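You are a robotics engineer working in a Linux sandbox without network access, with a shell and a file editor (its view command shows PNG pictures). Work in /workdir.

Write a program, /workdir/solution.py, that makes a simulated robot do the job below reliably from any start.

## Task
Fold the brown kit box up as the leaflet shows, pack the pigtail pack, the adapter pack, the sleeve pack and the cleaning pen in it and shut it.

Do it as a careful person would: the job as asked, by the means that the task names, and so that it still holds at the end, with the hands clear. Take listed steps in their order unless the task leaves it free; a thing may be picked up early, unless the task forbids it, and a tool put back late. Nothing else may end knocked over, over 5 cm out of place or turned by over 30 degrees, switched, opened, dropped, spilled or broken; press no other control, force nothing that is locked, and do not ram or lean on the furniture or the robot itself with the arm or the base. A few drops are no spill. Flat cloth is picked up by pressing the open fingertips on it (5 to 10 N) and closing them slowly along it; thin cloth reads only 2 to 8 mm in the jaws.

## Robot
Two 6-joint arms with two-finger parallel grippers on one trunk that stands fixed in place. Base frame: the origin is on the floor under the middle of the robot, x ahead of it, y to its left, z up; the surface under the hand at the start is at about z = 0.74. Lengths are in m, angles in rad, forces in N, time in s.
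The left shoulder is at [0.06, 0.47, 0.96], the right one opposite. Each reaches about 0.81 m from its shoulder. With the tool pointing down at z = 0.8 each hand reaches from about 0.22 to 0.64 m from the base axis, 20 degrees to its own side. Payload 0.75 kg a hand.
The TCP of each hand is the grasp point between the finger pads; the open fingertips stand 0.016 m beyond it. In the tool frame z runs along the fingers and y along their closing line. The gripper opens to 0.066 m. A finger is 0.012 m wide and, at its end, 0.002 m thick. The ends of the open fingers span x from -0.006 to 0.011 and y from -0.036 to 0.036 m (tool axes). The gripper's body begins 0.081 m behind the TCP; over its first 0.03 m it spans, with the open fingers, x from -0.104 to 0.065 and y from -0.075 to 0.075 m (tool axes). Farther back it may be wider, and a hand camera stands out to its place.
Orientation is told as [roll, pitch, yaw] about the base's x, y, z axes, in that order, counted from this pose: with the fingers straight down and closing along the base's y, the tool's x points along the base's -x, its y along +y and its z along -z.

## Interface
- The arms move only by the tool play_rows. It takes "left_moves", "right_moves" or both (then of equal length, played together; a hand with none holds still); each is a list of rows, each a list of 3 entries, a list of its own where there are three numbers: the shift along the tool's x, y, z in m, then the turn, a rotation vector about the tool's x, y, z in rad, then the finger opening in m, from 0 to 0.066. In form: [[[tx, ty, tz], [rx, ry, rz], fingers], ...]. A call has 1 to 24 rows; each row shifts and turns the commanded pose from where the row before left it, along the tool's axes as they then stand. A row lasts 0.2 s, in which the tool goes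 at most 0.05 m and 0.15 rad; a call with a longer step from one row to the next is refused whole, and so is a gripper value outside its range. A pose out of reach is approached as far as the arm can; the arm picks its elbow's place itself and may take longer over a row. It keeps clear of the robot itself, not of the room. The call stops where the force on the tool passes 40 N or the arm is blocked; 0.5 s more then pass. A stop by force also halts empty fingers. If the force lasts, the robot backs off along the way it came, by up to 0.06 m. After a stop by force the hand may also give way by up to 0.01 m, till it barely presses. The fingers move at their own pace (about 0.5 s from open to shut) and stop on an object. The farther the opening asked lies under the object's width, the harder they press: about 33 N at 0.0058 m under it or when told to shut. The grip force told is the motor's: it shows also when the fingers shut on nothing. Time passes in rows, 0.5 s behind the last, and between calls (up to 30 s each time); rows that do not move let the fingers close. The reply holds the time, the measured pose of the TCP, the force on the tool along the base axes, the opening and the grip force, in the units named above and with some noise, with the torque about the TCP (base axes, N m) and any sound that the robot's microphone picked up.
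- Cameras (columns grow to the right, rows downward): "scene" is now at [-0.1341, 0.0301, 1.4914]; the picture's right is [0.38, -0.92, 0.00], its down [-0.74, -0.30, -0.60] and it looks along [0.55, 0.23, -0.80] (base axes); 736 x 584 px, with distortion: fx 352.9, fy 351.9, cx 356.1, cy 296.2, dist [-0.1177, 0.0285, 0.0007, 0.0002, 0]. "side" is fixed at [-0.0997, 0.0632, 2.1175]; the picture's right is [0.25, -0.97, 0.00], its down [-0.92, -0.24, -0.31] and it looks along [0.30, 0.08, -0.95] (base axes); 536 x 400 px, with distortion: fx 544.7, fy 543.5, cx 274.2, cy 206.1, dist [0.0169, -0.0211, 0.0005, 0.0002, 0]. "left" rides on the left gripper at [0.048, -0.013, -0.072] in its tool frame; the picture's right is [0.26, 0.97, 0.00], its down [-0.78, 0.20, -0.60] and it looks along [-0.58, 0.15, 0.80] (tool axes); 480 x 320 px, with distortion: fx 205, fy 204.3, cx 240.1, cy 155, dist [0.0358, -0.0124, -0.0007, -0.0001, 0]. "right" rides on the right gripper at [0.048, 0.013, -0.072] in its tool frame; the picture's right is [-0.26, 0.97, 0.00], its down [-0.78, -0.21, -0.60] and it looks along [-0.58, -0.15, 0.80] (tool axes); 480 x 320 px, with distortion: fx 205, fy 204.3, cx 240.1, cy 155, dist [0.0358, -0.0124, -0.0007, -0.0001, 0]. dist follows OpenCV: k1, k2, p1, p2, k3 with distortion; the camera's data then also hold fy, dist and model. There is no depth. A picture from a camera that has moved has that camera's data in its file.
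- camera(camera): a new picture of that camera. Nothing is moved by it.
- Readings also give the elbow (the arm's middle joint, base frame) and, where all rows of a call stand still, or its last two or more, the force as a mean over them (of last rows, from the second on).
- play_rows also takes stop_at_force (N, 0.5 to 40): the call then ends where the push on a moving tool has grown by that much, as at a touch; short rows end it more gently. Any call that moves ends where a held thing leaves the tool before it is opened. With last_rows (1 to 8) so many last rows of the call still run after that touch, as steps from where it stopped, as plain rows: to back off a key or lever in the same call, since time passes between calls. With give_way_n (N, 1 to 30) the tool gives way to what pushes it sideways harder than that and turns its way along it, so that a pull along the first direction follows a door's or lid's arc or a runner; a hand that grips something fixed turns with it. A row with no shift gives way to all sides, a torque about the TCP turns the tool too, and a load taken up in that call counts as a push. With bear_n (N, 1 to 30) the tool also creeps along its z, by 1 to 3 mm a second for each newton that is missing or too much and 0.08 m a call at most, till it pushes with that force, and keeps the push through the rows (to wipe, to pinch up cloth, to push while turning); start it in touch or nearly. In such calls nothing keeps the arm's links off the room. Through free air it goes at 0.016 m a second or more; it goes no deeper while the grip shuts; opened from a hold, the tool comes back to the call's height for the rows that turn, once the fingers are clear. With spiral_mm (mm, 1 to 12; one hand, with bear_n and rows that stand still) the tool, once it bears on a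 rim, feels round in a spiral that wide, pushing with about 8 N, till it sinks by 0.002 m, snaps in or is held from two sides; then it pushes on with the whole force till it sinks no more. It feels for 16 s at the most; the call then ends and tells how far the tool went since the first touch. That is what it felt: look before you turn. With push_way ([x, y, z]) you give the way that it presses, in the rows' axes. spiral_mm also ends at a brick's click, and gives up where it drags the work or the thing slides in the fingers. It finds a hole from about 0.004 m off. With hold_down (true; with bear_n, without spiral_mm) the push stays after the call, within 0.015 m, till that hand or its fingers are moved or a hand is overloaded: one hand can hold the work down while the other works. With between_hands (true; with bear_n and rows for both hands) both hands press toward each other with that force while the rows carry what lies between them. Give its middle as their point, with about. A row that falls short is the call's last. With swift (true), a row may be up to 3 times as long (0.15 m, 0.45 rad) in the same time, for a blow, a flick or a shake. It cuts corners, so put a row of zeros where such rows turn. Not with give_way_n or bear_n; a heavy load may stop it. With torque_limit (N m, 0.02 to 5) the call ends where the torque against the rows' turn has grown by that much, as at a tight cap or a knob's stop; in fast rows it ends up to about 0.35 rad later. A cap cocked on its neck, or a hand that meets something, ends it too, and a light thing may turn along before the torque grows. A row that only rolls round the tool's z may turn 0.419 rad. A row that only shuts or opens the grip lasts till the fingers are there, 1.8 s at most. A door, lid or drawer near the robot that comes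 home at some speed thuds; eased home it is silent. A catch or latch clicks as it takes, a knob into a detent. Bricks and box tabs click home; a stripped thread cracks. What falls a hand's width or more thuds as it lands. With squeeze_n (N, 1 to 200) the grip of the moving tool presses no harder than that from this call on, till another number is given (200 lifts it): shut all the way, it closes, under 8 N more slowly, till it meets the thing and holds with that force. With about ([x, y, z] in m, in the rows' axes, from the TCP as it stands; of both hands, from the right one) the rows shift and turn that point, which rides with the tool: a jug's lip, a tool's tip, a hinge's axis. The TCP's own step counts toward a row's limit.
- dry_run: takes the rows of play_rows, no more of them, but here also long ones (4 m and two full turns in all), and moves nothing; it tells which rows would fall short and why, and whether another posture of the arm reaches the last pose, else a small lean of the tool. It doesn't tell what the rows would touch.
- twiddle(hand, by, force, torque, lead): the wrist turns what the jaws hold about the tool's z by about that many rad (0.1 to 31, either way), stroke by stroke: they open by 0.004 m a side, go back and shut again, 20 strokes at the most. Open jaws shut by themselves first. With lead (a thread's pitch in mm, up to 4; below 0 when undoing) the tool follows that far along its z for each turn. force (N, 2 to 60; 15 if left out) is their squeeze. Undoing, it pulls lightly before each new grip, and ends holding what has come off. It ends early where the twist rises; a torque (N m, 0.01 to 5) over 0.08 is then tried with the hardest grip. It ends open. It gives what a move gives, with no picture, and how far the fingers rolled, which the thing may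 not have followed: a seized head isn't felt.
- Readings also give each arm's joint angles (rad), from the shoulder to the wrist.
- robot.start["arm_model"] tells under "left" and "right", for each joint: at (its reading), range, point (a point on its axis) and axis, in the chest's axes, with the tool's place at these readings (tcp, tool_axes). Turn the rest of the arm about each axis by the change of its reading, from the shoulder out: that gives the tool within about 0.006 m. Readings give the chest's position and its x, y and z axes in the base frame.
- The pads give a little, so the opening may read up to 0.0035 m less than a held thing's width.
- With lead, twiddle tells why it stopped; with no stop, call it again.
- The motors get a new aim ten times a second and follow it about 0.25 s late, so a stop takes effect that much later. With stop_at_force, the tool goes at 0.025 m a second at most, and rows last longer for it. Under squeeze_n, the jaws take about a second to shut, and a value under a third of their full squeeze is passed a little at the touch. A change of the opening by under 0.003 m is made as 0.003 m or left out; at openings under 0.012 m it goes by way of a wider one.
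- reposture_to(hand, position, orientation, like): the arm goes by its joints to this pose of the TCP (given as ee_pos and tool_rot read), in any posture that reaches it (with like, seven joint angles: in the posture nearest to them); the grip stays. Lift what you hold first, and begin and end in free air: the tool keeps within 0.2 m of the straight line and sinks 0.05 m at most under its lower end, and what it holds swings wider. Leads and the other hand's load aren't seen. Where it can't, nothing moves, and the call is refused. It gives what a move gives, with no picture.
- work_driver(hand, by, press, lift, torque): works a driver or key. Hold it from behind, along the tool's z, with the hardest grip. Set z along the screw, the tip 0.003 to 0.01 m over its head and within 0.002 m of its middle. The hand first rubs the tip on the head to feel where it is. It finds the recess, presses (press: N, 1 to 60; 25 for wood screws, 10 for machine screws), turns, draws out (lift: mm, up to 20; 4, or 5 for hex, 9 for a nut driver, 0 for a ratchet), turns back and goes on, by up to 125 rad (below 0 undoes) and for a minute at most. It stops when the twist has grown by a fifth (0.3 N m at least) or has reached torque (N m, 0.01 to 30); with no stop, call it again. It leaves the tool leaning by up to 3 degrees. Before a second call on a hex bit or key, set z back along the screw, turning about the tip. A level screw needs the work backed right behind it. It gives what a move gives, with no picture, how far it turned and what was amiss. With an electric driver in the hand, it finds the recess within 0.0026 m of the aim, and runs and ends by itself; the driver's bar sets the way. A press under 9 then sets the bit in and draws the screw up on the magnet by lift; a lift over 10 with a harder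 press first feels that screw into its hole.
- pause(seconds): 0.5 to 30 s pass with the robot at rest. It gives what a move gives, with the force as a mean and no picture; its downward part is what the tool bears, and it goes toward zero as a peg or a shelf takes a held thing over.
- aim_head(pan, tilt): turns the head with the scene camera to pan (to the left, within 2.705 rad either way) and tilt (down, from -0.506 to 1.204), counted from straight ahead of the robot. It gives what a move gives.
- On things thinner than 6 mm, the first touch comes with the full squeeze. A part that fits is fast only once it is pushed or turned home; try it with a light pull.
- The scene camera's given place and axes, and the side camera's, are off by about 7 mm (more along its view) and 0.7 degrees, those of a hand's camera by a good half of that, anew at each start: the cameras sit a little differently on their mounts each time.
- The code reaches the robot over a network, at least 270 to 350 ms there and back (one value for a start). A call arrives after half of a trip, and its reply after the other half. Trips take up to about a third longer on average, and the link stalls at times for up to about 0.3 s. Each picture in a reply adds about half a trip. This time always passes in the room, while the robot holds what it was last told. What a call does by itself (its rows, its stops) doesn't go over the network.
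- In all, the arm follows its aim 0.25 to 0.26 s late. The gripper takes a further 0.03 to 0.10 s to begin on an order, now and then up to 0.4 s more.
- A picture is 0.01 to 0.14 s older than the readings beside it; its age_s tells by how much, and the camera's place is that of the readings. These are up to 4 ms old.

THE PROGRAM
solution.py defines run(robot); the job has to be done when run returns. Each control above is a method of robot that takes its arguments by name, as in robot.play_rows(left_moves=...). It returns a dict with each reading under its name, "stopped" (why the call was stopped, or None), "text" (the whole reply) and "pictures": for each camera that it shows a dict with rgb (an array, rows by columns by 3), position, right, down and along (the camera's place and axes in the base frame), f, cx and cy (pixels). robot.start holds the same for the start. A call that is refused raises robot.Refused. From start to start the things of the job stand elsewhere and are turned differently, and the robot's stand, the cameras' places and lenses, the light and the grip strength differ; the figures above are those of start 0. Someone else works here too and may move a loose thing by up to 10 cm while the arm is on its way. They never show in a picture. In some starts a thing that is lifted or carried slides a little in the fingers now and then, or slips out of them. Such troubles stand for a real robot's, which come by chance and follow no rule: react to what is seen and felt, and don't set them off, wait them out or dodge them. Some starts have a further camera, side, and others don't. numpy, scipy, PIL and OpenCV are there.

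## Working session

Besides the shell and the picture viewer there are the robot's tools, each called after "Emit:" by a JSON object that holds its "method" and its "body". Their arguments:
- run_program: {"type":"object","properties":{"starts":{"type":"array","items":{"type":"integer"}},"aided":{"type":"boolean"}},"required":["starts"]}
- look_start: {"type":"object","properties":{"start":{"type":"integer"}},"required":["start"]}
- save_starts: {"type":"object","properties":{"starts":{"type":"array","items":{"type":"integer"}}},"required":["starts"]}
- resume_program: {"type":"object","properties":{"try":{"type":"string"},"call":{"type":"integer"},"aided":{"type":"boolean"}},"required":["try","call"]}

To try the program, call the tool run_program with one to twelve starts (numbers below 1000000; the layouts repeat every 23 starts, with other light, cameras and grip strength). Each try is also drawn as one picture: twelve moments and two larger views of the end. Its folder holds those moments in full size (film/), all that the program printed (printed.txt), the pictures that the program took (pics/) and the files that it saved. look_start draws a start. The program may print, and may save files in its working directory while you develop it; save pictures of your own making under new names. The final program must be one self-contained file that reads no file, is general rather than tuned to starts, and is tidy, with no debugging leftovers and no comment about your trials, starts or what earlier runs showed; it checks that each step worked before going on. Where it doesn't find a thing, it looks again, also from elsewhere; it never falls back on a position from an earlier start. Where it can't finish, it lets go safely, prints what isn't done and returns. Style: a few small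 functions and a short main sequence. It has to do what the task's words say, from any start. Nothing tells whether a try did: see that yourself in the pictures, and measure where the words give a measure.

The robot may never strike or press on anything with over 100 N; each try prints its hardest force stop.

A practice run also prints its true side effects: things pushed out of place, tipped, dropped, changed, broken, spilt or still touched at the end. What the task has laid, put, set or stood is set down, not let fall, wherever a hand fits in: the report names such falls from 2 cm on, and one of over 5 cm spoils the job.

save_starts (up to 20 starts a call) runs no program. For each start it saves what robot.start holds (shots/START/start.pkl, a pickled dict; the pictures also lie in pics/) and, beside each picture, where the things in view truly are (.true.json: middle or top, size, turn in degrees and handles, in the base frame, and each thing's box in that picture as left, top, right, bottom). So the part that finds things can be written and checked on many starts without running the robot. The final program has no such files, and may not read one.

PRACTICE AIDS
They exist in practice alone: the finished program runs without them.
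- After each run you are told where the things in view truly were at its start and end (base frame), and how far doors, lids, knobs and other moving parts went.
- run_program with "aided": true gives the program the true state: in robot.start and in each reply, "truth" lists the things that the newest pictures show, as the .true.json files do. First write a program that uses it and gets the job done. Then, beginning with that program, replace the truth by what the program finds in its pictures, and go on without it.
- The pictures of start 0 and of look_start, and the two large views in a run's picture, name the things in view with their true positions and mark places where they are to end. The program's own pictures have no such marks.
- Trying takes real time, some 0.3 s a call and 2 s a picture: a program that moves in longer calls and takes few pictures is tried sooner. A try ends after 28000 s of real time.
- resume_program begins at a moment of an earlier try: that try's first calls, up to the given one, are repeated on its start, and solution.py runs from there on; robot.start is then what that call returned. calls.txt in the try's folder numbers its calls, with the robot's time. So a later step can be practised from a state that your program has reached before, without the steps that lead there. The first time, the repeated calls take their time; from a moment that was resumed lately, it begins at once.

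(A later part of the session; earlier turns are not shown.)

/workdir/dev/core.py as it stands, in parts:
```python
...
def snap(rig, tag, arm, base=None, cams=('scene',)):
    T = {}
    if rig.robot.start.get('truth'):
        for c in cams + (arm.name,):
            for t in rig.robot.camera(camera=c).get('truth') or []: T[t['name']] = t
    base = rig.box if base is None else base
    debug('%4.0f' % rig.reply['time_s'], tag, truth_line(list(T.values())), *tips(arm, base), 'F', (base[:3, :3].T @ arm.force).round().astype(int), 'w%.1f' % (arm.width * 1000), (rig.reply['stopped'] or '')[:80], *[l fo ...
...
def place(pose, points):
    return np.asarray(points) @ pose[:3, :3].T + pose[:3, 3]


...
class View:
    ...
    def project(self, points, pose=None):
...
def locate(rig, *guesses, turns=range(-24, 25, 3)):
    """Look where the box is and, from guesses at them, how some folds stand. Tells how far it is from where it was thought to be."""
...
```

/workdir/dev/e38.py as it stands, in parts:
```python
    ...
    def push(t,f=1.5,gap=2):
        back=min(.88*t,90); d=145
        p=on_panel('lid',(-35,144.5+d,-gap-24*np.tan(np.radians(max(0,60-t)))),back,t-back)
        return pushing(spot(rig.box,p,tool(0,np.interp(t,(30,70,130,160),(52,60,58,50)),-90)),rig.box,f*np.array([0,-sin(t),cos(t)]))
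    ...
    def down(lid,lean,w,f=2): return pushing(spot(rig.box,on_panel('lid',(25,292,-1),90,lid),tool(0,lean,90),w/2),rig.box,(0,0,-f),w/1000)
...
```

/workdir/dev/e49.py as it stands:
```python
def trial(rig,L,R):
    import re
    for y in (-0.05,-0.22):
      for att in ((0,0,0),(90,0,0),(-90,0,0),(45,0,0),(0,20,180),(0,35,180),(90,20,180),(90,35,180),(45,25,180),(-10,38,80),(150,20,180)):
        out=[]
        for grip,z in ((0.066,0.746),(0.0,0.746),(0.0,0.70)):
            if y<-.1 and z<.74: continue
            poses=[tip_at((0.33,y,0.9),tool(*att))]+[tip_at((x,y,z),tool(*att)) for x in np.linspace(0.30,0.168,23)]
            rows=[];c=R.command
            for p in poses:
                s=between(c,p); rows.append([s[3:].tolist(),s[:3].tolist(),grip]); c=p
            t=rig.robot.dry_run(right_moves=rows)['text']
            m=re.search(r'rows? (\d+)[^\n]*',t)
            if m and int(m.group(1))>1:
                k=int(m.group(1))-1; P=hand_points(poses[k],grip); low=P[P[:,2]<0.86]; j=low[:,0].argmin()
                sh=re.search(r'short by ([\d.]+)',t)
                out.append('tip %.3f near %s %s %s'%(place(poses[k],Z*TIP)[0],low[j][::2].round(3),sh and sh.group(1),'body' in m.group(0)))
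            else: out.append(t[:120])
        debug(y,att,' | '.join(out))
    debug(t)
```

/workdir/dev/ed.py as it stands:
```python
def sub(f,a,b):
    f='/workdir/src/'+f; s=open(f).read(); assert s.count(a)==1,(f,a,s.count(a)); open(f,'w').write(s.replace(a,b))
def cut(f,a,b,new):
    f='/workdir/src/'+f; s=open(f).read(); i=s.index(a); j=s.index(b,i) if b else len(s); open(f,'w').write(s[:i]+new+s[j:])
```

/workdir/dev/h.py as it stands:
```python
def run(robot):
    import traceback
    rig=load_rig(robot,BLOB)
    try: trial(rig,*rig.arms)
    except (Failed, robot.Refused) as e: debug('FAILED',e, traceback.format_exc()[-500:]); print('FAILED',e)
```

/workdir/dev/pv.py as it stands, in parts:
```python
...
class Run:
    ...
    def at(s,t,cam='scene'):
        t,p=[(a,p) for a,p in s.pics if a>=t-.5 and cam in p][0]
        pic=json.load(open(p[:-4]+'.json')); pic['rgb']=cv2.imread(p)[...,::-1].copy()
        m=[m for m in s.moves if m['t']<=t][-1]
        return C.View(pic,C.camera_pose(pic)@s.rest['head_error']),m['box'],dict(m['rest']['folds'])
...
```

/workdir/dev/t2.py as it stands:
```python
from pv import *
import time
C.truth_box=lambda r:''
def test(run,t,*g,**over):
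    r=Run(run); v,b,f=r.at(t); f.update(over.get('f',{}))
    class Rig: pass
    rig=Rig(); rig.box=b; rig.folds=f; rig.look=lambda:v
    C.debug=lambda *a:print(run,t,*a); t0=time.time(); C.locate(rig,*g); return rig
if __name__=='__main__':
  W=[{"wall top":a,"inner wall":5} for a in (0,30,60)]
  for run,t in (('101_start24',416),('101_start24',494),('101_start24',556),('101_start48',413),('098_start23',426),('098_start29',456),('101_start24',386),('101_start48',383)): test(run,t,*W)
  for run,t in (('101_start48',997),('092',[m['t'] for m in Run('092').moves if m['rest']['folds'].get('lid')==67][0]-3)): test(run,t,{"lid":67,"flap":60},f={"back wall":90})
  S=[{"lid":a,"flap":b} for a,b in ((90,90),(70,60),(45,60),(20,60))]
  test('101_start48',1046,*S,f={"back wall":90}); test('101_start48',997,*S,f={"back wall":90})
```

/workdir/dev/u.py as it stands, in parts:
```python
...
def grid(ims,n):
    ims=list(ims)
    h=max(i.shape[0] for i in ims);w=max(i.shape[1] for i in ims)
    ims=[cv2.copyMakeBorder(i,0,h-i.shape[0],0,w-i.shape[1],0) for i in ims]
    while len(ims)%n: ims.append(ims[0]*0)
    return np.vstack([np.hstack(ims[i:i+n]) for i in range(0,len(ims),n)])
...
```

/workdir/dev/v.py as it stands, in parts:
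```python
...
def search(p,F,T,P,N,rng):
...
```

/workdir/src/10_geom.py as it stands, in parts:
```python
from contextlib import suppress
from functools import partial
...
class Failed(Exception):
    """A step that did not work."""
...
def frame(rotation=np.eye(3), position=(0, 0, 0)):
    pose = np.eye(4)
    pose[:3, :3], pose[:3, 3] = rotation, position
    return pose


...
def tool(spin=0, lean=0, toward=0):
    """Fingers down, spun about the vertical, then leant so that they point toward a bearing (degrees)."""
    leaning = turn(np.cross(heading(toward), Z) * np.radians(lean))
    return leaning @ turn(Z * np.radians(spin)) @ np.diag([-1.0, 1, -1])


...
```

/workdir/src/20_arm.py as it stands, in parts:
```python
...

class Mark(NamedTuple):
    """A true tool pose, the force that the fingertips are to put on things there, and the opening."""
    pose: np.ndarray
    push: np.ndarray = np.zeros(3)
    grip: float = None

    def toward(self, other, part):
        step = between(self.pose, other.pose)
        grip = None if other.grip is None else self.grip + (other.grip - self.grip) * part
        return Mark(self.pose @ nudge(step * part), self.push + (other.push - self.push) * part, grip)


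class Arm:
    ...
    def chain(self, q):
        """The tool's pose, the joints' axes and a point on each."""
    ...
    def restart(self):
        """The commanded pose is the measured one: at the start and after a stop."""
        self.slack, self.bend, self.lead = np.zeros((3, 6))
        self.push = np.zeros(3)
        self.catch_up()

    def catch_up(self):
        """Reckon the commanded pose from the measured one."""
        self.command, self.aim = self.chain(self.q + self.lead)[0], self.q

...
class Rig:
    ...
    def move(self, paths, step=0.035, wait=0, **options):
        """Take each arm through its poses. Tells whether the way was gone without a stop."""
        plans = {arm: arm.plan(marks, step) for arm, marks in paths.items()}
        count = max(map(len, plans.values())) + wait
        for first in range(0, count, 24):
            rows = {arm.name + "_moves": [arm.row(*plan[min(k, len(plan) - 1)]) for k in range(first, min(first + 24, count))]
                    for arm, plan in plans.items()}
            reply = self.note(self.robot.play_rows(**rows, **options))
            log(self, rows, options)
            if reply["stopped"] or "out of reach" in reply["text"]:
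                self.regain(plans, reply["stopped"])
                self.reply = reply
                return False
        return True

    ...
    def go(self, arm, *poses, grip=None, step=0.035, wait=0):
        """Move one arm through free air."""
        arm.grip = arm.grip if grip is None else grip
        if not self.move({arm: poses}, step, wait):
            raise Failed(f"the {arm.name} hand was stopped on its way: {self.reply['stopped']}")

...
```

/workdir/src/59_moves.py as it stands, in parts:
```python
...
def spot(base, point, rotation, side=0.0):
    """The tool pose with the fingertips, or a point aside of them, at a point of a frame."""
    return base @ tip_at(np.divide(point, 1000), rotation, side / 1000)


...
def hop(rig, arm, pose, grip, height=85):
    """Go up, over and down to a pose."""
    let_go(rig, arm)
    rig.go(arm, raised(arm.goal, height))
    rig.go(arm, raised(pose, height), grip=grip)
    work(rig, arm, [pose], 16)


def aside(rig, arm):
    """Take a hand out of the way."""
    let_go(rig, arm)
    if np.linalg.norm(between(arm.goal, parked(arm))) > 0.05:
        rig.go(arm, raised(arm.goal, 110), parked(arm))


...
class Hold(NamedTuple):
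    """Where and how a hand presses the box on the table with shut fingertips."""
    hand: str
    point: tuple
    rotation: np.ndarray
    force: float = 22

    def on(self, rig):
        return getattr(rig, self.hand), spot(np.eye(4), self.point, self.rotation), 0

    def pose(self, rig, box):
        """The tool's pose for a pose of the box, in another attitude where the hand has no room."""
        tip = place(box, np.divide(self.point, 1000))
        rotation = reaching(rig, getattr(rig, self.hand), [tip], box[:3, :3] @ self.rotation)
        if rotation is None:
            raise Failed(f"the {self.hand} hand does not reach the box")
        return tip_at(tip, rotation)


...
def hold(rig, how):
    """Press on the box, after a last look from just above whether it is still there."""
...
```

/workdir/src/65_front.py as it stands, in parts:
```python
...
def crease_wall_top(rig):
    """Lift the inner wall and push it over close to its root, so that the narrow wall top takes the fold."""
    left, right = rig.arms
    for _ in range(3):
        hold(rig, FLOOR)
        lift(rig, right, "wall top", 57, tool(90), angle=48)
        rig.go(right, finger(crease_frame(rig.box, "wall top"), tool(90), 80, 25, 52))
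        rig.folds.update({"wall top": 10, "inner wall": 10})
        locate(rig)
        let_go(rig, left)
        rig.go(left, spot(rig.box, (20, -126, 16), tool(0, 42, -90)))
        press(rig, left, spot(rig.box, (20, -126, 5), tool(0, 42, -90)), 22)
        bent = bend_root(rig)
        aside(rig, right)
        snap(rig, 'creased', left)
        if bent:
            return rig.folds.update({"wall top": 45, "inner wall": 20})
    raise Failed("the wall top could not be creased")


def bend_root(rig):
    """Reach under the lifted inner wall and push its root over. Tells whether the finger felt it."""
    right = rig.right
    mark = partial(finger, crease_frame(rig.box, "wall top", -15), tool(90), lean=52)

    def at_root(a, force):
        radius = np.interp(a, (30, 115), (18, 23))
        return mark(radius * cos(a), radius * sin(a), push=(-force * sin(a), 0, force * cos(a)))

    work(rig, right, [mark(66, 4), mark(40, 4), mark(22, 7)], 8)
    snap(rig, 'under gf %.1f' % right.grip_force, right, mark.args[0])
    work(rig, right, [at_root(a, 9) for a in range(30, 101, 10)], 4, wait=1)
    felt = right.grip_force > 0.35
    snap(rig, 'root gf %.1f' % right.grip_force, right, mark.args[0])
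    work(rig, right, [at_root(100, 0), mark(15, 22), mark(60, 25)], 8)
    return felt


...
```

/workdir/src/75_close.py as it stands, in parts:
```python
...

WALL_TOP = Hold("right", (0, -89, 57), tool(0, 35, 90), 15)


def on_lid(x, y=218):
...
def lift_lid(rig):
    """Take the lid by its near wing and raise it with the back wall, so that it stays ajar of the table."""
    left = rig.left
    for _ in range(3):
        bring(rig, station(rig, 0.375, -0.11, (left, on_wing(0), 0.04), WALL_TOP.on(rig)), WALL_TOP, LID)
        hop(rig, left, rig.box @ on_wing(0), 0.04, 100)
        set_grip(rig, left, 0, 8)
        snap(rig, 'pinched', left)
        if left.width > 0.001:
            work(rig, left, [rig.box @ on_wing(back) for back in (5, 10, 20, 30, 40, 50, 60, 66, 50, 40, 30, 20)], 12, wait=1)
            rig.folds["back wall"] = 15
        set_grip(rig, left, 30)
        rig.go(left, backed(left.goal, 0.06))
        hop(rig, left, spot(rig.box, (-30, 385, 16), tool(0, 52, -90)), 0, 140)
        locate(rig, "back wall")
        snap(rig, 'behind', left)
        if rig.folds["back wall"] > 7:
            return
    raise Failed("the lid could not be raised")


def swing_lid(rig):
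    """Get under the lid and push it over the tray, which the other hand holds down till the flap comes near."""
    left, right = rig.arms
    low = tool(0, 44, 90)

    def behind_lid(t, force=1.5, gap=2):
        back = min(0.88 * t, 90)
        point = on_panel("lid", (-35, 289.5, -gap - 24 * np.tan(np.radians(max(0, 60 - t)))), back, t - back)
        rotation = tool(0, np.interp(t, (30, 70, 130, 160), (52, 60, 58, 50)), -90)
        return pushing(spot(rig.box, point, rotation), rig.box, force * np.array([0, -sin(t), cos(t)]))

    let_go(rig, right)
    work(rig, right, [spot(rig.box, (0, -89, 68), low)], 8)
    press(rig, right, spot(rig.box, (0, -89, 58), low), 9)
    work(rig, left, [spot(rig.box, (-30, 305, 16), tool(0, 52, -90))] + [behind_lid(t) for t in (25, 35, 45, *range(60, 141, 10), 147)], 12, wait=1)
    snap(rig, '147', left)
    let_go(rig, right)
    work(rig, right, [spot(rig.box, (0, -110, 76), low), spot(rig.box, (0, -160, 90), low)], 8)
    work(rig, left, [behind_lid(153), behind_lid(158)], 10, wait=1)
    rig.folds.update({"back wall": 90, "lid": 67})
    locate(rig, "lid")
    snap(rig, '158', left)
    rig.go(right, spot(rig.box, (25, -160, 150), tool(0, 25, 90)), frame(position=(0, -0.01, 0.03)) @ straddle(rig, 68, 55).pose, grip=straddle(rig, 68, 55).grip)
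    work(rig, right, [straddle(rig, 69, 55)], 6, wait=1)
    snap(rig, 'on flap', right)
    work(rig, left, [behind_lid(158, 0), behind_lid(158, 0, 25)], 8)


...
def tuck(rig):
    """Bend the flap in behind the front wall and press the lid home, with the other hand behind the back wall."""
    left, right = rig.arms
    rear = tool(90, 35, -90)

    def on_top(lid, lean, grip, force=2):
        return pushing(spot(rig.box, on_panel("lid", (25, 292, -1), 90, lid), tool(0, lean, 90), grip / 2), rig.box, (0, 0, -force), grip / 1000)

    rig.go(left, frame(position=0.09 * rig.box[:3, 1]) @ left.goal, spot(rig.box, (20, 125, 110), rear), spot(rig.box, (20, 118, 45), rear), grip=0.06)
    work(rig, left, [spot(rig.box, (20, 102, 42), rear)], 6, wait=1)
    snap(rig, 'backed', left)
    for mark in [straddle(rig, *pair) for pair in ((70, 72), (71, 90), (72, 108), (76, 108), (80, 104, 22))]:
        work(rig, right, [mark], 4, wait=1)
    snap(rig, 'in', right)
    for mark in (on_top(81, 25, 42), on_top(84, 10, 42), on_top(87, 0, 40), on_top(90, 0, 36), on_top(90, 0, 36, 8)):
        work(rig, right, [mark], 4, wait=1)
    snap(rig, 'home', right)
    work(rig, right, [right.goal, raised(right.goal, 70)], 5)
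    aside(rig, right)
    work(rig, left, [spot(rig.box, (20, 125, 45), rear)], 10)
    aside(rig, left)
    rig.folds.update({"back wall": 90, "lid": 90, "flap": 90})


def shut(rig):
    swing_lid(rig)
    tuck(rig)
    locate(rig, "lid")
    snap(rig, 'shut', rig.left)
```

```bash
cd /workdir/dev; python3 - <<'E'
from ed import *
cut('20_arm.py','            if reply["stopped"] or "out of reach"','    def go(','''            if reply["stopped"]:
                return self.resume({arm: plan[min(first + stop_row(reply), len(plan) - 1):] for arm, plan in plans.items()}, step, wait)
            if "out of reach" in reply["text"]:
                self.regain(plans)
                self.reply = reply
                return False
        return True

    def resume(self, rest, step, wait):
        """A stop slackens both arms, so a hand that held presses again. If it was a press that grew too hard, the move goes on more lightly."""
        reply = self.reply
        eased = [arm for arm in self.arms if arm.name + " hand" in reply["stopped"] and arm.push[2] < -12]
        holding = {arm: [(arm.aim, arm.push, arm.grip)] for arm in self.arms if arm not in rest and arm.push.any()}
        for arm in self.arms:
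            arm.restart()
        holding, rest = ({arm: [Mark(arm.chain(q + arm.offset)[0], push * (0.85 if arm in eased else 1), grip) for q, push, grip in plan]
                          for arm, plan in plans.items()} for plans in (holding, rest))
        if holding:
            self.move(holding, 0.004)
        self.reply = reply
        return bool(eased) and self.move(rest, 1.5 * step, wait)

    def regain(self, moved):
        """After a row that fell short, only free air tells where the command is."""
        for arm in moved:
            arm.catch_up()
        if any(arm.push.any() for arm in moved):
            self.move({arm: [arm.goal, frame(position=0.05 * Z) @ arm.goal] for arm in moved}, 0.01, wait=2)
            self.regain(moved)

''')
sub('20_arm.py','class Mark(','''def stop_row(reply):
    """How many rows of a stopped call were played to their end."""
    found = re.search(r"row (\\d+)", reply["stopped"])
    return int(found.group(1)) - 1 if found else 0


class Mark(''')
sub('10_geom.py','from contextlib','import re\nfrom contextlib')
sub('59_moves.py','force: float = 22','force: float = 20')
cut('65_front.py','        bent = bend_root(rig)','    raise Failed("the wall top','''        bend_root(rig)
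        aside(rig, right)
        snap(rig, 'creased', left)
        locate(rig, *({"wall top": angle, "inner wall": 5} for angle in (0, 60)))
        if rig.folds["wall top"] + rig.folds["inner wall"] > 45:
            return
''')
sub('65_front.py',' Tells whether the finger felt it."""','"""')
sub('65_front.py','    felt = right.grip_force > 0.35\n','')
sub('65_front.py','    return felt\n','')
sub('65_front.py','tool(0, 42, -90)), 22)','tool(0, 42, -90)), 20)')
sub('75_close.py','locate(rig, "back wall")','locate(rig, {"back wall": 15})')
sub('75_close.py','''            rig.folds["back wall"] = 15
''','')
sub('75_close.py','''        hop(rig, left, spot(rig.box, (-30, 385, 16), tool(0, 52, -90)), 0, 140)
''','''        hop(rig, left, rig.box @ BEHIND, 0, 140)
''')
sub('75_close.py','''tool(0, 35, 90), 15)
''','''tool(0, 35, 90), 15)
BEHIND = spot(np.eye(4), (-30, 385, 16), tool(0, 52, -90))
''')
sub('75_close.py','''    rig.folds.update({"back wall": 90, "lid": 67})
    locate(rig, "lid")
''','''    rig.folds["back wall"] = 90
    locate(rig, {"lid": 67, "flap": 60})
''')
sub('75_close.py','''    rig.folds.update({"back wall": 90, "lid": 90, "flap": 90})
''','')
cut('75_close.py','def shut(',None,'''def shut(rig):
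    """Swing the lid over and tuck its flap in, till it stays down."""
    for _ in range(3):
        swing_lid(rig)
        tuck(rig)
        snap(rig, 'shut', rig.left)
        locate(rig, {"back wall": 90, "lid": 90, "flap": 90}, *({"back wall": back, "lid": lid, "flap": 60} for back, lid in ((85, 70), (70, 55), (45, 40))))
        if rig.folds["back wall"] + rig.folds["lid"] > 173:
            return
        hold(rig, WALL_TOP)
        hop(rig, rig.left, rig.box @ BEHIND, 0, 140)
    raise Failed("the lid does not stay shut")
''')
E
cd ..; ./mk.py; python3 dev/fake.py 2; cd dev; python3 - <<'E'
from t2 import *
S=({"back wall": 90, "lid": 90, "flap": 90}, *({"back wall": back, "lid": lid, "flap": 60} for back, lid in ((85, 70), (70, 55), (45, 40))))
test('101_start48',1046,*S); test('101_start48',997,*S); test('092',1058,*S)
E
```

```text
FAILED locking the front wall the wall top could not be creased
layout 2 about 338 s (2 s)
101_start48 1046 located [ 0.381 -0.108] 0.8 {'back wall': 86, 'lid': 91, 'flap': 61} [221, 298, 195, 344, 214, 273, 156, 247] 
101_start48 997 located [ 0.39  -0.106] 1.0 {'back wall': 88, 'lid': 74, 'flap': 60} [81, 111, 133, 159, 135, 155, 98, 126] 
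092 1058 located [ 0.38 -0.11] 2.8 {'back wall': 85, 'lid': 92, 'flap': 59} [275, 332, 358, 357, 323, 311, 179, 176] 
```

```bash
cd /workdir; sed -i 's/rig.folds\["lid"\] > 173/rig.folds["lid"] > 171/' src/75_close.py; sed -i "s/^G\['locate'\]=.*/G['locate']=lambda rig,*g,**k:(g and rig.folds.update(g[-1] if 'wall top' in g[0] else g[0])) or 0/" dev/fake.py; ./mk.py; python3 dev/fake.py 2 12
```

```text
layout 2 about 684 s cleR sleR adaR pigR (6 s)
layout 12 about 682 s pigR adaR cleR sleR (5 s)
```

Emit:
{"method": "run_program", "body": {"starts": [47,49,51,52], "aided": true}}

```text
start 47: the program ran to its end; ended at 536 s after 298 calls; force stops 1, the hardest at 50 N; side effects: none; picture: runs/102_start47/film.png
truly, at the start (base frame, m): brown kit box middle [0.419, 0.138, 0.741], turned -15.0 degrees; pigtail pack middle [0.556, -0.209, 0.75], turned 132.0 degrees; brown kit box inside top [0.42, 0.14, 0.743], turned -15.0 degrees; adapter pack middle [0.514, -0.115, 0.751], turned -15.0 degrees; sleeve pack middle [0.373, -0.144, 0.749], turned -89.0 degrees; cleaning pen middle [0.264, -0.143, 0.749], turned -105.0 degrees; brown kit box left side middle [0.305, 0.169, 0.741], turned to 0.0 degrees (shut 90.0, open 0.0); brown kit box left front ear middle [0.275, 0.055, 0.741], turned to -0.0 degrees (shut 90.0, open 0.0); brown kit box front wall middle [0.389, 0.024, 0.741], turned to -0.0 degrees (shut 90.0, open 0.0); brown kit box wall top middle [0.381, -0.005, 0.741], turned to -0.0 degrees (shut 90.0, open 0.0); brown kit box inner wall middle [0.374, -0.033, 0.741], turned to -0.0 degrees (shut 90.0, open 0.0); brown kit box left back ear middle [0.335, 0.282, 0.741], turned to 0.0 degrees (shut 90.0, open 0.0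); brown kit box back wall middle [0.449, 0.253, 0.741], turned to -0.0 degrees (shut 90.0, open 0.0); brown kit box right side middle [0.534, 0.108, 0.741], turned to 0.0 degrees (shut 90.0, open 0.0); brown kit box right front ear middle [0.503, -0.005, 0.741], turned to -0.0 degrees (shut 90.0, open 0.0); brown kit box right back ear middle [0.563, 0.222, 0.741], turned to 0.0 degrees (shut 90.0, open 0.0)
truly, at the end (base frame, m): brown kit box middle [0.365, 0.213, 0.742], turned -4.0 degrees; pigtail pack middle [0.556, -0.209, 0.75], turned 132.0 degrees; brown kit box inside top [0.365, 0.214, 0.743], turned -4.0 degrees; adapter pack middle [0.514, -0.115, 0.751], turned -15.0 degrees; sleeve pack middle [0.373, -0.144, 0.749], turned -89.0 degrees; cleaning pen middle [0.264, -0.143, 0.749], turned -105.0 degrees; brown kit box left back ear middle [0.299, 0.305, 0.776], turned to 92.0 degrees (shut 90.0, open 0.0); brown kit box left side middle [0.265, 0.22, 0.767], turned to 71.3 degrees (shut 90.0, open 0.0); brown kit box left lid wing middle [0.274, 0.454, 0.742], turned to 0.1 degrees (shut 90.0, open 0.0); brown kit box back wall middle [0.373, 0.331, 0.742], turned to 0.0 degrees (shut 90.0, open 0.0); brown kit box right back ear middle [0.443, 0.294, 0.776], turned to 93.7 degrees (shut 90.0, open 0.0); brown kit box lid middle [0.381, 0.443, 0.742], turned to -0.0 degrees (shut 90.0, open 0.0); brown kit box inner wall middle [0.358, 0.111, 0.804], turned to 35.6 degrees (shut 90.0, open 0.0); brown kit box left front ear middle [0.285, 0.121, 0.776], turned to 72.7 degrees (shut 90.0, open 0.0); brown kit box right side middle [0.465, 0.205, 0.767], turned to 71.3 degrees (shut 90.0, open 0.0); brown kit box wall top middle [0.356, 0.089,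 0.786], turned to 57.8 degrees (shut 90.0, open 0.0)
truly, parts that move: brown kit box left side turns from 90 (shut) to 0 (open) degrees: 0 at the start, 0 to 128.5 on the way, 71.3 at the end; brown kit box left front ear turns from 90 (shut) to 0 (open) degrees: -0 at the start, -0 to 116.9 on the way, 72.7 at the end; brown kit box front wall turns from 90 (shut) to 0 (open) degrees: -0 at the start, -0.1 to 90.5 on the way, 50.4 at the end; brown kit box wall top turns from 90 (shut) to 0 (open) degrees: -0 at the start, -0.1 to 115.6 on the way, 57.8 at the end; brown kit box inner wall turns from 90 (shut) to 0 (open) degrees: -0 at the start, -2.6 to 70.1 on the way, 35.6 at the end; brown kit box left back ear turns from 90 (shut) to 0 (open) degrees: 0 at the start, 0 to 170.7 on the way, 92 at the end; brown kit box back wall turns from 90 (shut) to 0 (open) degrees: -0 at the start, -0.1 to 0.3 on the way, 0 at the end; brown kit box right side turns from 90 (shut) to 0 (open) degrees: 0 at the start, 0 to 124 on the way, 71.3 at the end
FAILED in lock_front the tabs did not click into the floor

start 49: the program ran to its end; ended at 544 s after 285 calls; force stops 0; side effects: kit box front is still touched; kit box inner is still touched; kit box left dust is still touched; picture: runs/102_start49/film.png
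truly, at the start (base frame, m): brown kit box middle [0.367, 0.067, 0.741], turned 31.0 degrees; pigtail pack middle [0.535, -0.273, 0.75], turned 49.0 degrees; brown kit box inside top [0.366, 0.069, 0.743], turned 31.0 degrees; adapter pack middle [0.379, -0.199, 0.751], turned 112.0 degrees; sleeve pack middle [0.635, -0.193, 0.749], turned -166.0 degrees; cleaning pen middle [0.477, -0.171, 0.749], turned -129.0 degrees; brown kit box left side middle [0.266, 0.007, 0.741], turned to 0.0 degrees (shut 90.0, open 0.0); brown kit box left back ear middle [0.206, 0.108, 0.741], turned to 0.0 degrees (shut 90.0, open 0.0); brown kit box left front ear middle [0.326, -0.094, 0.741], turned to -0.0 degrees (shut 90.0, open 0.0); brown kit box back wall middle [0.307, 0.169, 0.741], turned to -0.0 degrees (shut 90.0, open 0.0); brown kit box inner wall middle [0.458, -0.085, 0.741], turned to -0.0 degrees (shut 90.0, open 0.0); brown kit box wall top middle [0.443, -0.06, 0.741], turned to -0.0 degrees (shut 90.0, open 0.0); brown kit box front wall middle [0.428, -0.034, 0.741], turned to -0.0 degrees (shut 90.0, open 0.0); brown kit box left lid wing middle [0.154, 0.214, 0.741], turned to 0.0 degrees (shut 90.0, open 0.0); brown kit box right side middle [0.469, 0.128, 0.741], turned to -0.0 degrees (shut 90.0, open 0.0); brown kit box lid middle [0.249, 0.266, 0.741], turned to -0.0 degrees (shut 90.0, open 0.0)
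truly, at the end (base frame, m): brown kit box middle [0.288, -0.293, 0.986], turned 30.0 degrees; pigtail pack middle [0.535, -0.273, 0.75], turned 49.0 degrees; brown kit box inside top [0.287, -0.291, 0.986], turned 30.0 degrees; adapter pack middle [0.379, -0.199, 0.751], turned 112.0 degrees; sleeve pack middle [0.635, -0.193, 0.749], turned -166.0 degrees; cleaning pen middle [0.477, -0.171, 0.749], turned -129.0 degrees; brown kit box inner wall middle [0.255, -0.346, 1.085], turned to 9.0 degrees (shut 90.0, open 0.0); brown kit box front wall middle [0.275, -0.367, 1.073], turned to 33.1 degrees (shut 90.0, open 0.0); brown kit box wall top middle [0.264, -0.372, 1.095], turned to 109.6 degrees (shut 90.0, open 0.0); brown kit box left front ear middle [0.214, -0.366, 1.028], turned to 99.6 degrees (shut 90.0, open 0.0); brown kit box right front ear middle [0.317, -0.306, 1.094], turned to 100.0 degrees (shut 90.0, open 0.0); brown kit box left side middle [0.198, -0.321, 0.954], turned to 80.2 degrees (shut 90.0, open 0.0); brown kit box right side middle [0.343, -0.237, 1.047], turned to 79.9 degrees (shut 90.0, open 0.0); brown kit box left back ear middle [0.219, -0.243, 0.91], turned to 92.2 degrees (shut 90.0, open 0.0); brown kit box right back ear middle [0.321, -0.184, 0.976], turned to 93.7 degrees (shut 90.0, open 0.0); brown kit box back wall middle [0.289, -0.206, 0.906], turned to 7.0 degrees (shut 90.0, open 0.0)
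truly, parts that move: brown kit box left side turns from 90 (shut) to 0 (open) degrees: 0 at the start, 0 to 133 on the way, 80.2 at the end; brown kit box left back ear turns from 90 (shut) to 0 (open) degrees: 0 at the start, 0 to 169.7 on the way, 92.2 at the end; brown kit box left front ear turns from 90 (shut) to 0 (open) degrees: -0 at the start, -0 to 117.1 on the way, 99.6 at the end; brown kit box back wall turns from 90 (shut) to 0 (open) degrees: -0 at the start, -0.1 to 7 on the way, 7 at the end; brown kit box inner wall turns from 90 (shut) to 0 (open) degrees: -0 at the start, -0 to 16.1 on the way, 9 at the end; brown kit box wall top turns from 90 (shut) to 0 (open) degrees: -0 at the start, -0.1 to 117.4 on the way, 109.6 at the end; brown kit box front wall turns from 90 (shut) to 0 (open) degrees: -0 at the start, -0.7 to 79.6 on the way, 33.1 at the end; brown kit box left lid wing turns from 90 (shut) to 0 (open) degrees: 0 at the start, 0 to 0.1 on the way, 0 at the end
FAILED in lock_front the right hand was stopped: stopped in row 8 (left hand): the held thing left the tool; the commanded pose is now the measured one

start 51: the program ran to its end; ended at 428 s after 224 calls; force stops 1, the hardest at 40 N; side effects: none; picture: runs/102_start51/film.png
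truly, at the start (base frame, m): brown kit box middle [0.323, 0.05, 0.741], turned -24.0 degrees; pigtail pack middle [0.492, -0.23, 0.75], turned -60.0 degrees; brown kit box inside top [0.323, 0.051, 0.743], turned -24.0 degrees; adapter pack middle [0.23, -0.307, 0.751], turned -36.0 degrees; sleeve pack middle [0.379, -0.344, 0.749], turned 175.0 degrees; cleaning pen middle [0.367, -0.213, 0.749], turned 2.0 degrees; brown kit box right side middle [0.43, 0.001, 0.741], turned to 0.0 degrees (shut 90.0, open 0.0); brown kit box front wall middle [0.274, -0.058, 0.741], turned to -0.0 degrees (shut 90.0, open 0.0); brown kit box right front ear middle [0.382, -0.106, 0.741], turned to -0.0 degrees (shut 90.0, open 0.0); brown kit box wall top middle [0.262, -0.086, 0.741], turned to -0.0 degrees (shut 90.0, open 0.0); brown kit box inner wall middle [0.25, -0.112, 0.741], turned to -0.0 degrees (shut 90.0, open 0.0); brown kit box back wall middle [0.371, 0.157, 0.741], turned to -0.0 degrees (shut 90.0, open 0.0); brown kit box left side middle [0.215, 0.098, 0.741], turned to 0.0 degrees (shut 90.0, open 0.0); brown kit box right back ear middle [0.479, 0.108, 0.741], turned to 0.0 degrees (shut 90.0, open 0.0); brown kit box left front ear middle [0.167, -0.009, 0.741], turned to -0.0 degrees (shut 90.0, open 0.0); brown kit box left back ear middle [0.263, 0.205, 0.741], turned to 0.0 degrees (shut 90.0, open 0.0)
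truly, at the end (base frame, m): brown kit box middle [0.357, 0.211, 0.742], turned 0.0 degrees; pigtail pack middle [0.492, -0.23, 0.75], turned -60.0 degrees; brown kit box inside top [0.357, 0.212, 0.743], turned 0.0 degrees; adapter pack middle [0.23, -0.307, 0.751], turned -36.0 degrees; sleeve pack middle [0.379, -0.344, 0.749], turned 175.0 degrees; cleaning pen middle [0.367, -0.213, 0.749], turned 2.0 degrees; brown kit box left back ear middle [0.286, 0.299, 0.776], turned to 90.7 degrees (shut 90.0, open 0.0); brown kit box left side middle [0.258, 0.211, 0.767], turned to 72.1 degrees (shut 90.0, open 0.0); brown kit box left lid wing middle [0.251, 0.446, 0.742], turned to 0.1 degrees (shut 90.0, open 0.0); brown kit box back wall middle [0.358, 0.329, 0.741], turned to -0.0 degrees (shut 90.0, open 0.0); brown kit box right back ear middle [0.432, 0.296, 0.777], turned to 94.7 degrees (shut 90.0, open 0.0); brown kit box lid middle [0.359, 0.442, 0.741], turned to 0.0 degrees (shut 90.0, open 0.0); brown kit box left front ear middle [0.282, 0.109, 0.775], turned to 62.8 degrees (shut 90.0, open 0.0); brown kit box right side middle [0.459, 0.21, 0.766], turned to 67.9 degrees (shut 90.0, open 0.0); brown kit box lid flap middle [0.36, 0.55, 0.742], turned to 0.1 degrees (shut 90.0, open 0.0); brown kit box right lid wing middle [0.467, 0.445, 0.742], turned to 0.1 degrees (shut 90.0, open 0.0)
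truly, parts that move: brown kit box right side turns from 90 (shut) to 0 (open) degrees: 0 at the start, 0 to 125.1 on the way, 67.9 at the end; brown kit box front wall turns from 90 (shut) to 0 (open) degrees: -0 at the start, -0.4 to 8.9 on the way, -0 at the end; brown kit box right front ear turns from 90 (shut) to 0 (open) degrees: -0 at the start, -0 to 120 on the way, 64.5 at the end; brown kit box wall top turns from 90 (shut) to 0 (open) degrees: -0 at the start, -0.1 to 15.1 on the way, 1 at the end; brown kit box inner wall turns from 90 (shut) to 0 (open) degrees: -0 at the start, -0.6 to 14.2 on the way, -0.5 at the end; brown kit box back wall turns from 90 (shut) to 0 (open) degrees: -0 at the start, -0.1 to 0.1 on the way, -0 at the end; brown kit box left side turns from 90 (shut) to 0 (open) degrees: 0 at the start, 0 to 132.1 on the way, 72.1 at the end; brown kit box right back ear turns from 90 (shut) to 0 (open) degrees: 0 at the start, 0 to 171.7 on the way, 94.7 at the end
FAILED in lock_front the right hand was stopped: stopped in row 12 (right hand): the force on the tool passed its limit at 40 N (the readings are from after the stop); the commanded pose is now the measured one

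start 52: the program ran to its end; ended at 142 s after 76 calls; force stops 0; side effects: none; picture: runs/102_start52/film.png
truly, at the start (base frame, m): brown kit box middle [0.318, 0.203, 0.741], turned 25.0 degrees; pigtail pack middle [0.599, -0.069, 0.75], turned 142.0 degrees; brown kit box inside top [0.317, 0.205, 0.743], turned 25.0 degrees; adapter pack middle [0.494, -0.012, 0.751], turned 74.0 degrees; sleeve pack middle [0.241, -0.071, 0.749], turned 107.0 degrees; cleaning pen middle [0.378, -0.127, 0.749], turned 47.0 degrees; brown kit box right side middle [0.425, 0.254, 0.741], turned to 0.0 degrees (shut 90.0, open 0.0); brown kit box right front ear middle [0.475, 0.147, 0.741], turned to -0.0 degrees (shut 90.0, open 0.0); brown kit box front wall middle [0.368, 0.096, 0.741], turned to -0.0 degrees (shut 90.0, open 0.0); brown kit box wall top middle [0.381, 0.069, 0.741], turned to -0.0 degrees (shut 90.0, open 0.0); brown kit box inner wall middle [0.393, 0.043, 0.741], turned to -0.0 degrees (shut 90.0, open 0.0); brown kit box right back ear middle [0.375, 0.36, 0.741], turned to 0.0 degrees (shut 90.0, open 0.0); brown kit box back wall middle [0.268, 0.31, 0.741], turned to -0.0 degrees (shut 90.0, open 0.0); leaflet middle [0.674, 0.215, 0.873], turned -94.0 degrees; brown kit box left side middle [0.211, 0.153, 0.741], turned to 0.0 degrees (shut 90.0, open 0.0); brown kit box left front ear middle [0.261, 0.047, 0.741], turned to -0.0 degrees (shut 90.0, open 0.0)
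truly, at the end (base frame, m): brown kit box middle [0.318, 0.203, 0.741], turned 25.0 degrees; pigtail pack middle [0.599, -0.069, 0.75], turned 142.0 degrees; brown kit box inside top [0.317, 0.205, 0.743], turned 25.0 degrees; adapter pack middle [0.422, -0.176, 0.751], turned 44.0 degrees; sleeve pack middle [0.192, -0.133, 0.749], turned 103.0 degrees; cleaning pen middle [0.378, -0.127, 0.749], turned 47.0 degrees; brown kit box back wall middle [0.268, 0.31, 0.741], turned to -0.0 degrees (shut 90.0, open 0.0); brown kit box lid middle [0.22, 0.413, 0.741], turned to -0.0 degrees (shut 90.0, open 0.0); brown kit box right back ear middle [0.375, 0.36, 0.741], turned to 0.0 degrees (shut 90.0, open 0.0); brown kit box right lid wing middle [0.316, 0.462, 0.741], turned to 0.0 degrees (shut 90.0, open 0.0); brown kit box left back ear middle [0.161, 0.26, 0.741], turned to 0.0 degrees (shut 90.0, open 0.0); brown kit box left lid wing middle [0.121, 0.37, 0.741], turned to 0.0 degrees (shut 90.0, open 0.0); brown kit box lid flap middle [0.173, 0.511, 0.741], turned to 0.0 degrees (shut 90.0, open 0.0); brown kit box right side middle [0.425, 0.254, 0.741], turned to 0.0 degrees (shut 90.0, open 0.0); brown kit box left side middle [0.211, 0.153, 0.741], turned to 0.0 degrees (shut 90.0, open 0.0); brown kit box front wall middle [0.368, 0.096, 0.741], turned to -0.0 degrees (shut 90.0, open 0.0)
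truly, parts that move: brown kit box right side turns from 90 (shut) to 0 (open) degrees: 0 at the start, 0 to 0 on the way, 0 at the end; brown kit box right front ear turns from 90 (shut) to 0 (open) degrees: -0 at the start, -0 to -0 on the way, -0 at the end; brown kit box front wall turns from 90 (shut) to 0 (open) degrees: -0 at the start, -0 to -0 on the way, -0 at the end; brown kit box wall top turns from 90 (shut) to 0 (open) degrees: -0 at the start, -0 to -0 on the way, -0 at the end; brown kit box inner wall turns from 90 (shut) to 0 (open) degrees: -0 at the start, -0 to -0 on the way, -0 at the end; brown kit box right back ear turns from 90 (shut) to 0 (open) degrees: 0 at the start, 0 to 0 on the way, 0 at the end; brown kit box back wall turns from 90 (shut) to 0 (open) degrees: -0 at the start, -0 to -0 on the way, -0 at the end; brown kit box left side turns from 90 (shut) to 0 (open) degrees: 0 at the start, 0 to 0 on the way, 0 at the end
FAILED in clear_table the right hand does not reach [ 0.45 -0.1   0.96]
```

```bash
cd /workdir; for s in 47 49 51; do dev/l 102_start$s | cut -c1-160 | sed -n '/##/p;/lock_front$/,/FAILED/p'; done; dev/l 102_start52 | cut -c1-170 | grep -v "^  File\|^     "
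```

```text
## 102_start47
===== lock_front
 366 seated gf 5.3 shift -5.2 [0.358 0.192 -1] [52  1 -2] [-7  0  5] F [ 5  4 -4] w58.7 
 370 lifted gf 3.3 [0.358 0.198 -1] IW=15 WT=33 FW=5 [26  1 47] [-31   0  53] F [18 -6  3] w57.2 
 373 set [0.358 0.198 -1] IW=-0 WT=12 FW=-0 [67  3 13] [11  4 18] F [-1  1  2] w55.8 
 390 under gf 1.1 [0.357 0.196 -1] IW=5 WT=21 [25  4  7] [-10   4  51] F [ 7 -4  2] w56.2 
 394 root gf 0.6 [0.357 0.196 -1] WT=116 LFe=69 RFe=69 [-16 -23  27] [-51 -24  71] F [13 -5  7] w55.8 
 402 creased [0.357 0.196 -1] WT=62 IW=1 RFe=62 LFe=62 [  19 -127    3] F [-1 -2 24] w0.0 
located [0.356 0.196] -1.4 {'wall top': 61, 'inner wall': 3} [242, 242, 242, 242] [0.357 0.196 -1]
 431 seated gf 6.0 shift -0.8 [0.351 0.188 -2] WT=65 [55 -2  1] [ 4 -3 30] F [11  1 -2] w58.7 
 434 lifted gf 1.8 [0.351 0.188 -2] FW=46 LFe=66 Ls=64 RFe=66 Rs=63 [31 -3 48] [-17  -4  77] F [11 -4  0] w56.5 
 438 set [0.351 0.188 -2] WT=58 FW=20 LFe=62 RFe=62 [93  2 14] [44  2 42] F [-1  0  2] w56.2 
 446 pinned [0.351 0.187 -2] WT=55 FW=90 IW=-2 LFe=110 RFe=110 [-12 -93  46] [-12 -85  59] F [ 1  0 13] w14.8 
 460 side [0.351 0.187 -2] WT=61 Ls=88 LFe=90 RFe=113 [-12 -94  45] [-12 -86  57] F [ 1 -1 13] w15.1 
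 470 side [0.350 0.188 -2] WT=81 FW=87 Rs=88 RFe=89 [-13 -95  43] [-13 -87  56] F [ 0 -1 11] w14.8 
 481 64 [0.352 0.185 -4] WT=97 IW=54 [19 -4 33] [-23  -4  16] F [-7 -7  4] w45.0 
 487 eased -3.4 gf 6.4 [0.350 0.182 -4] FW=90 IW=64 [  39 -105   32] [ 40 -76  20] F [-5  4  6] w30.6 
 492 pressed [0.352 0.184 -5] WT=94 [-15 -89  54] [-15 -85  60] F [ -3 -10  34] w7.6 
 499 eased 1.9 gf 3.8 [0.351 0.184 -5] [  39 -105   32] [ 40 -77  20] F [ 0 -1  6] w30.2 
   STOP 503.2 stopped in row 11 (right hand): the force on the tool passed its limit at 50 N (the readings are from after the stop); the commanded pose is now t
 507 pressed [0.354 0.187 -6] [-16 -96  39] [-16 -86  54] F [-3 -3 26] w18.0 
 514 eased 3.0 gf 17.7 [0.353 0.189 -5] IW=68 [  41 -102   34] [ 43 -76  23] F [ 7 -6  0] w28.4 
 519 pressed [0.353 0.190 -5] [-27 -91  38] [-27 -81  54] F [-1 -1 28] w18.4 
 535 rolled [0.365 0.213 -4] Ls=71 IW=36 LFe=73 Rs=71 WT=58 [-106  152  320] [-89 184 320] F [ 0 -1 -4] w36.0 
FAILED the tabs did not click into the floor Traceback (most recent call last):
  File "solution.py", line 1314, in lock_front
    raise Failed("the tabs did not click into the floor")
<run_path>.Failed: the tabs did not click into the floor
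## 102_start49
===== lock_front
 400 seated gf 7.2 shift -2.0 [0.351 0.196 1] [55  2  0] [-4  1  6] F [16  0 -1] w58.9 
 403 lifted gf 3.8 [0.351 0.198 1] IW=16 WT=36 [32  3 46] [-24   2  52] F [18 -6  5] w57.1 
 406 set [0.351 0.198 1] IW=3 WT=14 [70  0  9] [14  0 13] F [ 3 -1  2] w55.9 
located [0.356 0.192] 1.4 {} [204, 205] [0.351 0.198 1] WT=11
 424 under gf 0.8 [0.351 0.197 1] WT=18 [25  2  6] [-10   2  50] F [ 6 -5  3] w56.1 
 428 root gf 0.9 [0.351 0.197 1] IW=9 WT=111 LFe=66 RFe=66 [-15 -20  24] [-49 -22  69] F [15 -6  7] w56.4 
 436 creased [0.351 0.197 1] WT=60 IW=4 RFe=63 LFe=63 [  19 -127    4] F [ 1 -1 23] w0.0 
located [0.358 0.191] 1.8 {'wall top': 64, 'inner wall': 2} [174, 173, 224, 223] [0.351 0.197 1]
 466 seated gf 4.9 shift -2.3 [0.348 0.189 1] [53 -4  2] [ 3 -5 31] F [12 -1  0] w58.0 
 470 lifted gf 1.3 [0.348 0.189 1] FW=52 LFe=69 Ls=65 RFe=69 Rs=64 [32 -4 42] [-17  -5  71] F [ 9 -3 -3] w56.7 
 474 set [0.348 0.189 1] WT=54 FW=19 LFe=63 RFe=63 [94  0 11] [45  0 39] F [-1 -1  2] w56.0 
 483 pinned [0.348 0.190 1] IW=11 WT=109 FW=25 LFe=90 RFe=90 Ls=71 Rs=69 [ -14 -102   39] [-16 -68  96] F [ -9 -19  30] w66.1 
 497 side [0.348 0.191 1] Ls=88 LFe=83 [ -16 -114    9] [-17 -83  52] F [ 0 -2  6] w53.0 
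 508 side [0.347 0.191 1] WT=111 Rs=88 RFe=84 [ -17 -113    9] [-17 -83  52] F [-1 -3  6] w53.0 
 520 64 [0.347 0.191 1] FW=21 [27 -7 38] [-14  -6  21] F [-5 -5  8] w45.1 
 528 eased -16.4 gf 8.7 [0.347 0.191 1 tilt 5] IW=7 RFe=77 LFe=79 Rs=84 Ls=82 BW=4 [  41 -108   52] [ 41 -79  38] F [ 3 -1  3] w32.4 
   STOP 532.3 stopped in row 8 (left hand): the held thing left the tool; the commanded pose is now the measured one
FAILED the right hand was stopped: stopped in row 8 (left hand): the held thing left the tool; the commanded pose is now the measured one ecent call last):
  File "solution.py", line 1313, in lock_front
    if not click_in(rig):
           ~~~~~~~~^^^^^
  File "solution.py", line 1292, in click_in
    work(rig, right, [pin(rig, grip=20, push=(-3, 0, 0)), pin(rig, push=(-3, 0, -force))], 5, wait=2)
    ~~~~^^^^^^^^^^^^^^^^^^^^^^^^^^^^^^^^^^^^^^^^^^^^^^^^^^^^^^^^^^^^^^^^^^^^^^^^^^^^^^^^^^^^^^^^^^^^^
  File "solution.py", line 963, in work
    raise Failed(f"the {arm.name} hand was stopped: {rig.reply['stopped']}")
<run_path>.Failed: the right hand was stopped: stopped in row 8 (left hand): the held thing left the tool; the commanded pose is now the measured one
## 102_start51
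===== lock_front
 391 seated gf 5.0 shift -5.8 [0.352 0.196 -1] [50  1  0] [-7  1  6] F [11  1 -2] w57.6 
 395 lifted gf 4.9 [0.352 0.204 -1] IW=14 WT=15 FW=9 [30  2 42] [-27   1  48] F [22 -7  3] w57.6 
 398 set [0.352 0.204 -1] IW=-1 WT=0 FW=0 [70  1  9] [14  1 13] F [-2  0  2] w56.1 
   STOP 415.1 stopped in row 12 (right hand): the force on the tool passed its limit at 40 N (the readings are from after the stop); the commanded pose is now t
FAILED the right hand was stopped: stopped in row 12 (right hand): the force on the tool passed its limit at 40 N (the readings are from after the stop); the co
  File "solution.py", line 1307, in lock_front
    crease_wall_top(rig)
    ~~~~~~~~~~~~~~~^^^^^
  File "solution.py", line 1218, in crease_wall_top
    bend_root(rig)
    ~~~~~~~~~^^^^^
  File "solution.py", line 1236, in bend_root
    work(rig, right, [mark(66, 4), mark(40, 4), mark(22, 7)], 8)
    ~~~~^^^^^^^^^^^^^^^^^^^^^^^^^^^^^^^^^^^^^^^^^^^^^^^^^^^^^^^^
  File "solution.py", line 963, in work
    raise Failed(f"the {arm.name} hand was stopped: {rig.reply['stopped']}")
<run_path>.Failed: the right hand was stopped: stopped in row 12 (right hand): the force on the tool passed its limit at 40 N (the readings are from after the s
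## 102_start52
===== survey
===== clear_table
items {'cle': array([ 0.365, -0.128,  0.833]), 'ada': array([ 0.495, -0.006,  1.281]), 'pig': array([ 0.6  , -0.062, -0.633]), 'sle': array([ 0.241, -0.068, -1.261])
blocking [(np.float64(-0.033), 'adapter pack'), (np.float64(-0.007), 'sleeve pack')] [('adapter pack', array([ 0.425, -0.165])), ('sleeve pack', array([ 0.425, -0.15
  77 at item [0.318 0.203 25] [  2 -30   8] [ 2 32  8] F [-11   6   4] w62.1 
  82 gripped [0.318 0.203 25] [  4 -19   8] [ 4 22  8] F [-8  6  2] w40.8 
  88 put [0.318 0.203 25] [ -57 -402    8] [ -70 -364    8] F [-4 -2  6] w40.8 
items {'cle': array([ 0.366, -0.129,  0.793]), 'ada': array([ 0.425, -0.17 ,  0.773]), 'pig': array([ 0.601, -0.062, -0.653]), 'sle': array([ 0.241, -0.066, -1.261])
blocking [(np.float64(-0.009), 'sleeve pack')] [('sleeve pack', array([ 0.275, -0.135]))]
 107 at item [0.318 0.203 25] [-1 28  4] [ -1 -25  12] F [ 4 -4  3] w53.7 
 112 gripped [0.318 0.203 25] [-3  3  7] F [-1  1  2] w0.0 
FAILED the right hand does not reach [ 0.45 -0.1   0.96] ove({arm: poses}, step, wait):
    plans = {arm: arm.plan(marks, step) for arm, marks in paths.items()}
    leg = self.straight(q, last, mark, step) or [(joints, mark.push, mark.grip) for joints in self.swing(q, mark.pose)]
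    raise Failed(f"the {self.name} hand does not reach {pose[:3, 3].round(3)}")
<run_path>.Failed: the right hand does not reach [ 0.45 -0.1   0.96]
```

```bash
cd /workdir/dev; cat > at.py <<'E'
"""at.py RUN ncols time:cam ... : saved pictures by time; scene pictures are cropped about the box"""
from pv import *
from u import grid
ims=[]; runs={}
run=sys.argv[1]
for a in sys.argv[3:]:
    if ':' not in a: run=a; continue
    r=runs.setdefault(run,None) or Run(run); runs[run]=r
    t,cam=a.split(':'); cam=dict(s='scene',l='left',r='right',w='scene')[cam]
    v,b,f=r.at(float(t),cam); im=v.rgb[...,::-1].copy()
    if a[-1]=='s':
        c=v.project(C.place(b,(0,-.05,.04))); h=int(.21*v.focus[0]); x,y=np.maximum(c.astype(int)-(h,h*2//3),0)
        im=cv2.resize(im[y:y+h*4//3,x:x+2*h],(480,320),interpolation=cv2.INTER_CUBIC)
    im=np.clip(255*(im/255)**.7,0,255).astype(np.uint8); cv2.putText(im,a,(4,14),0,.5,(0,255,255)); ims.append(im)
cv2.imwrite('a.png',grid(ims,int(sys.argv[2])))
E
python3 at.py 102_start47 3 481:l 487:l 487:s 101_start48 494:l 502:l 502:s 102_start49 474:r 483:r 483:s
```

```text
(no output)
```

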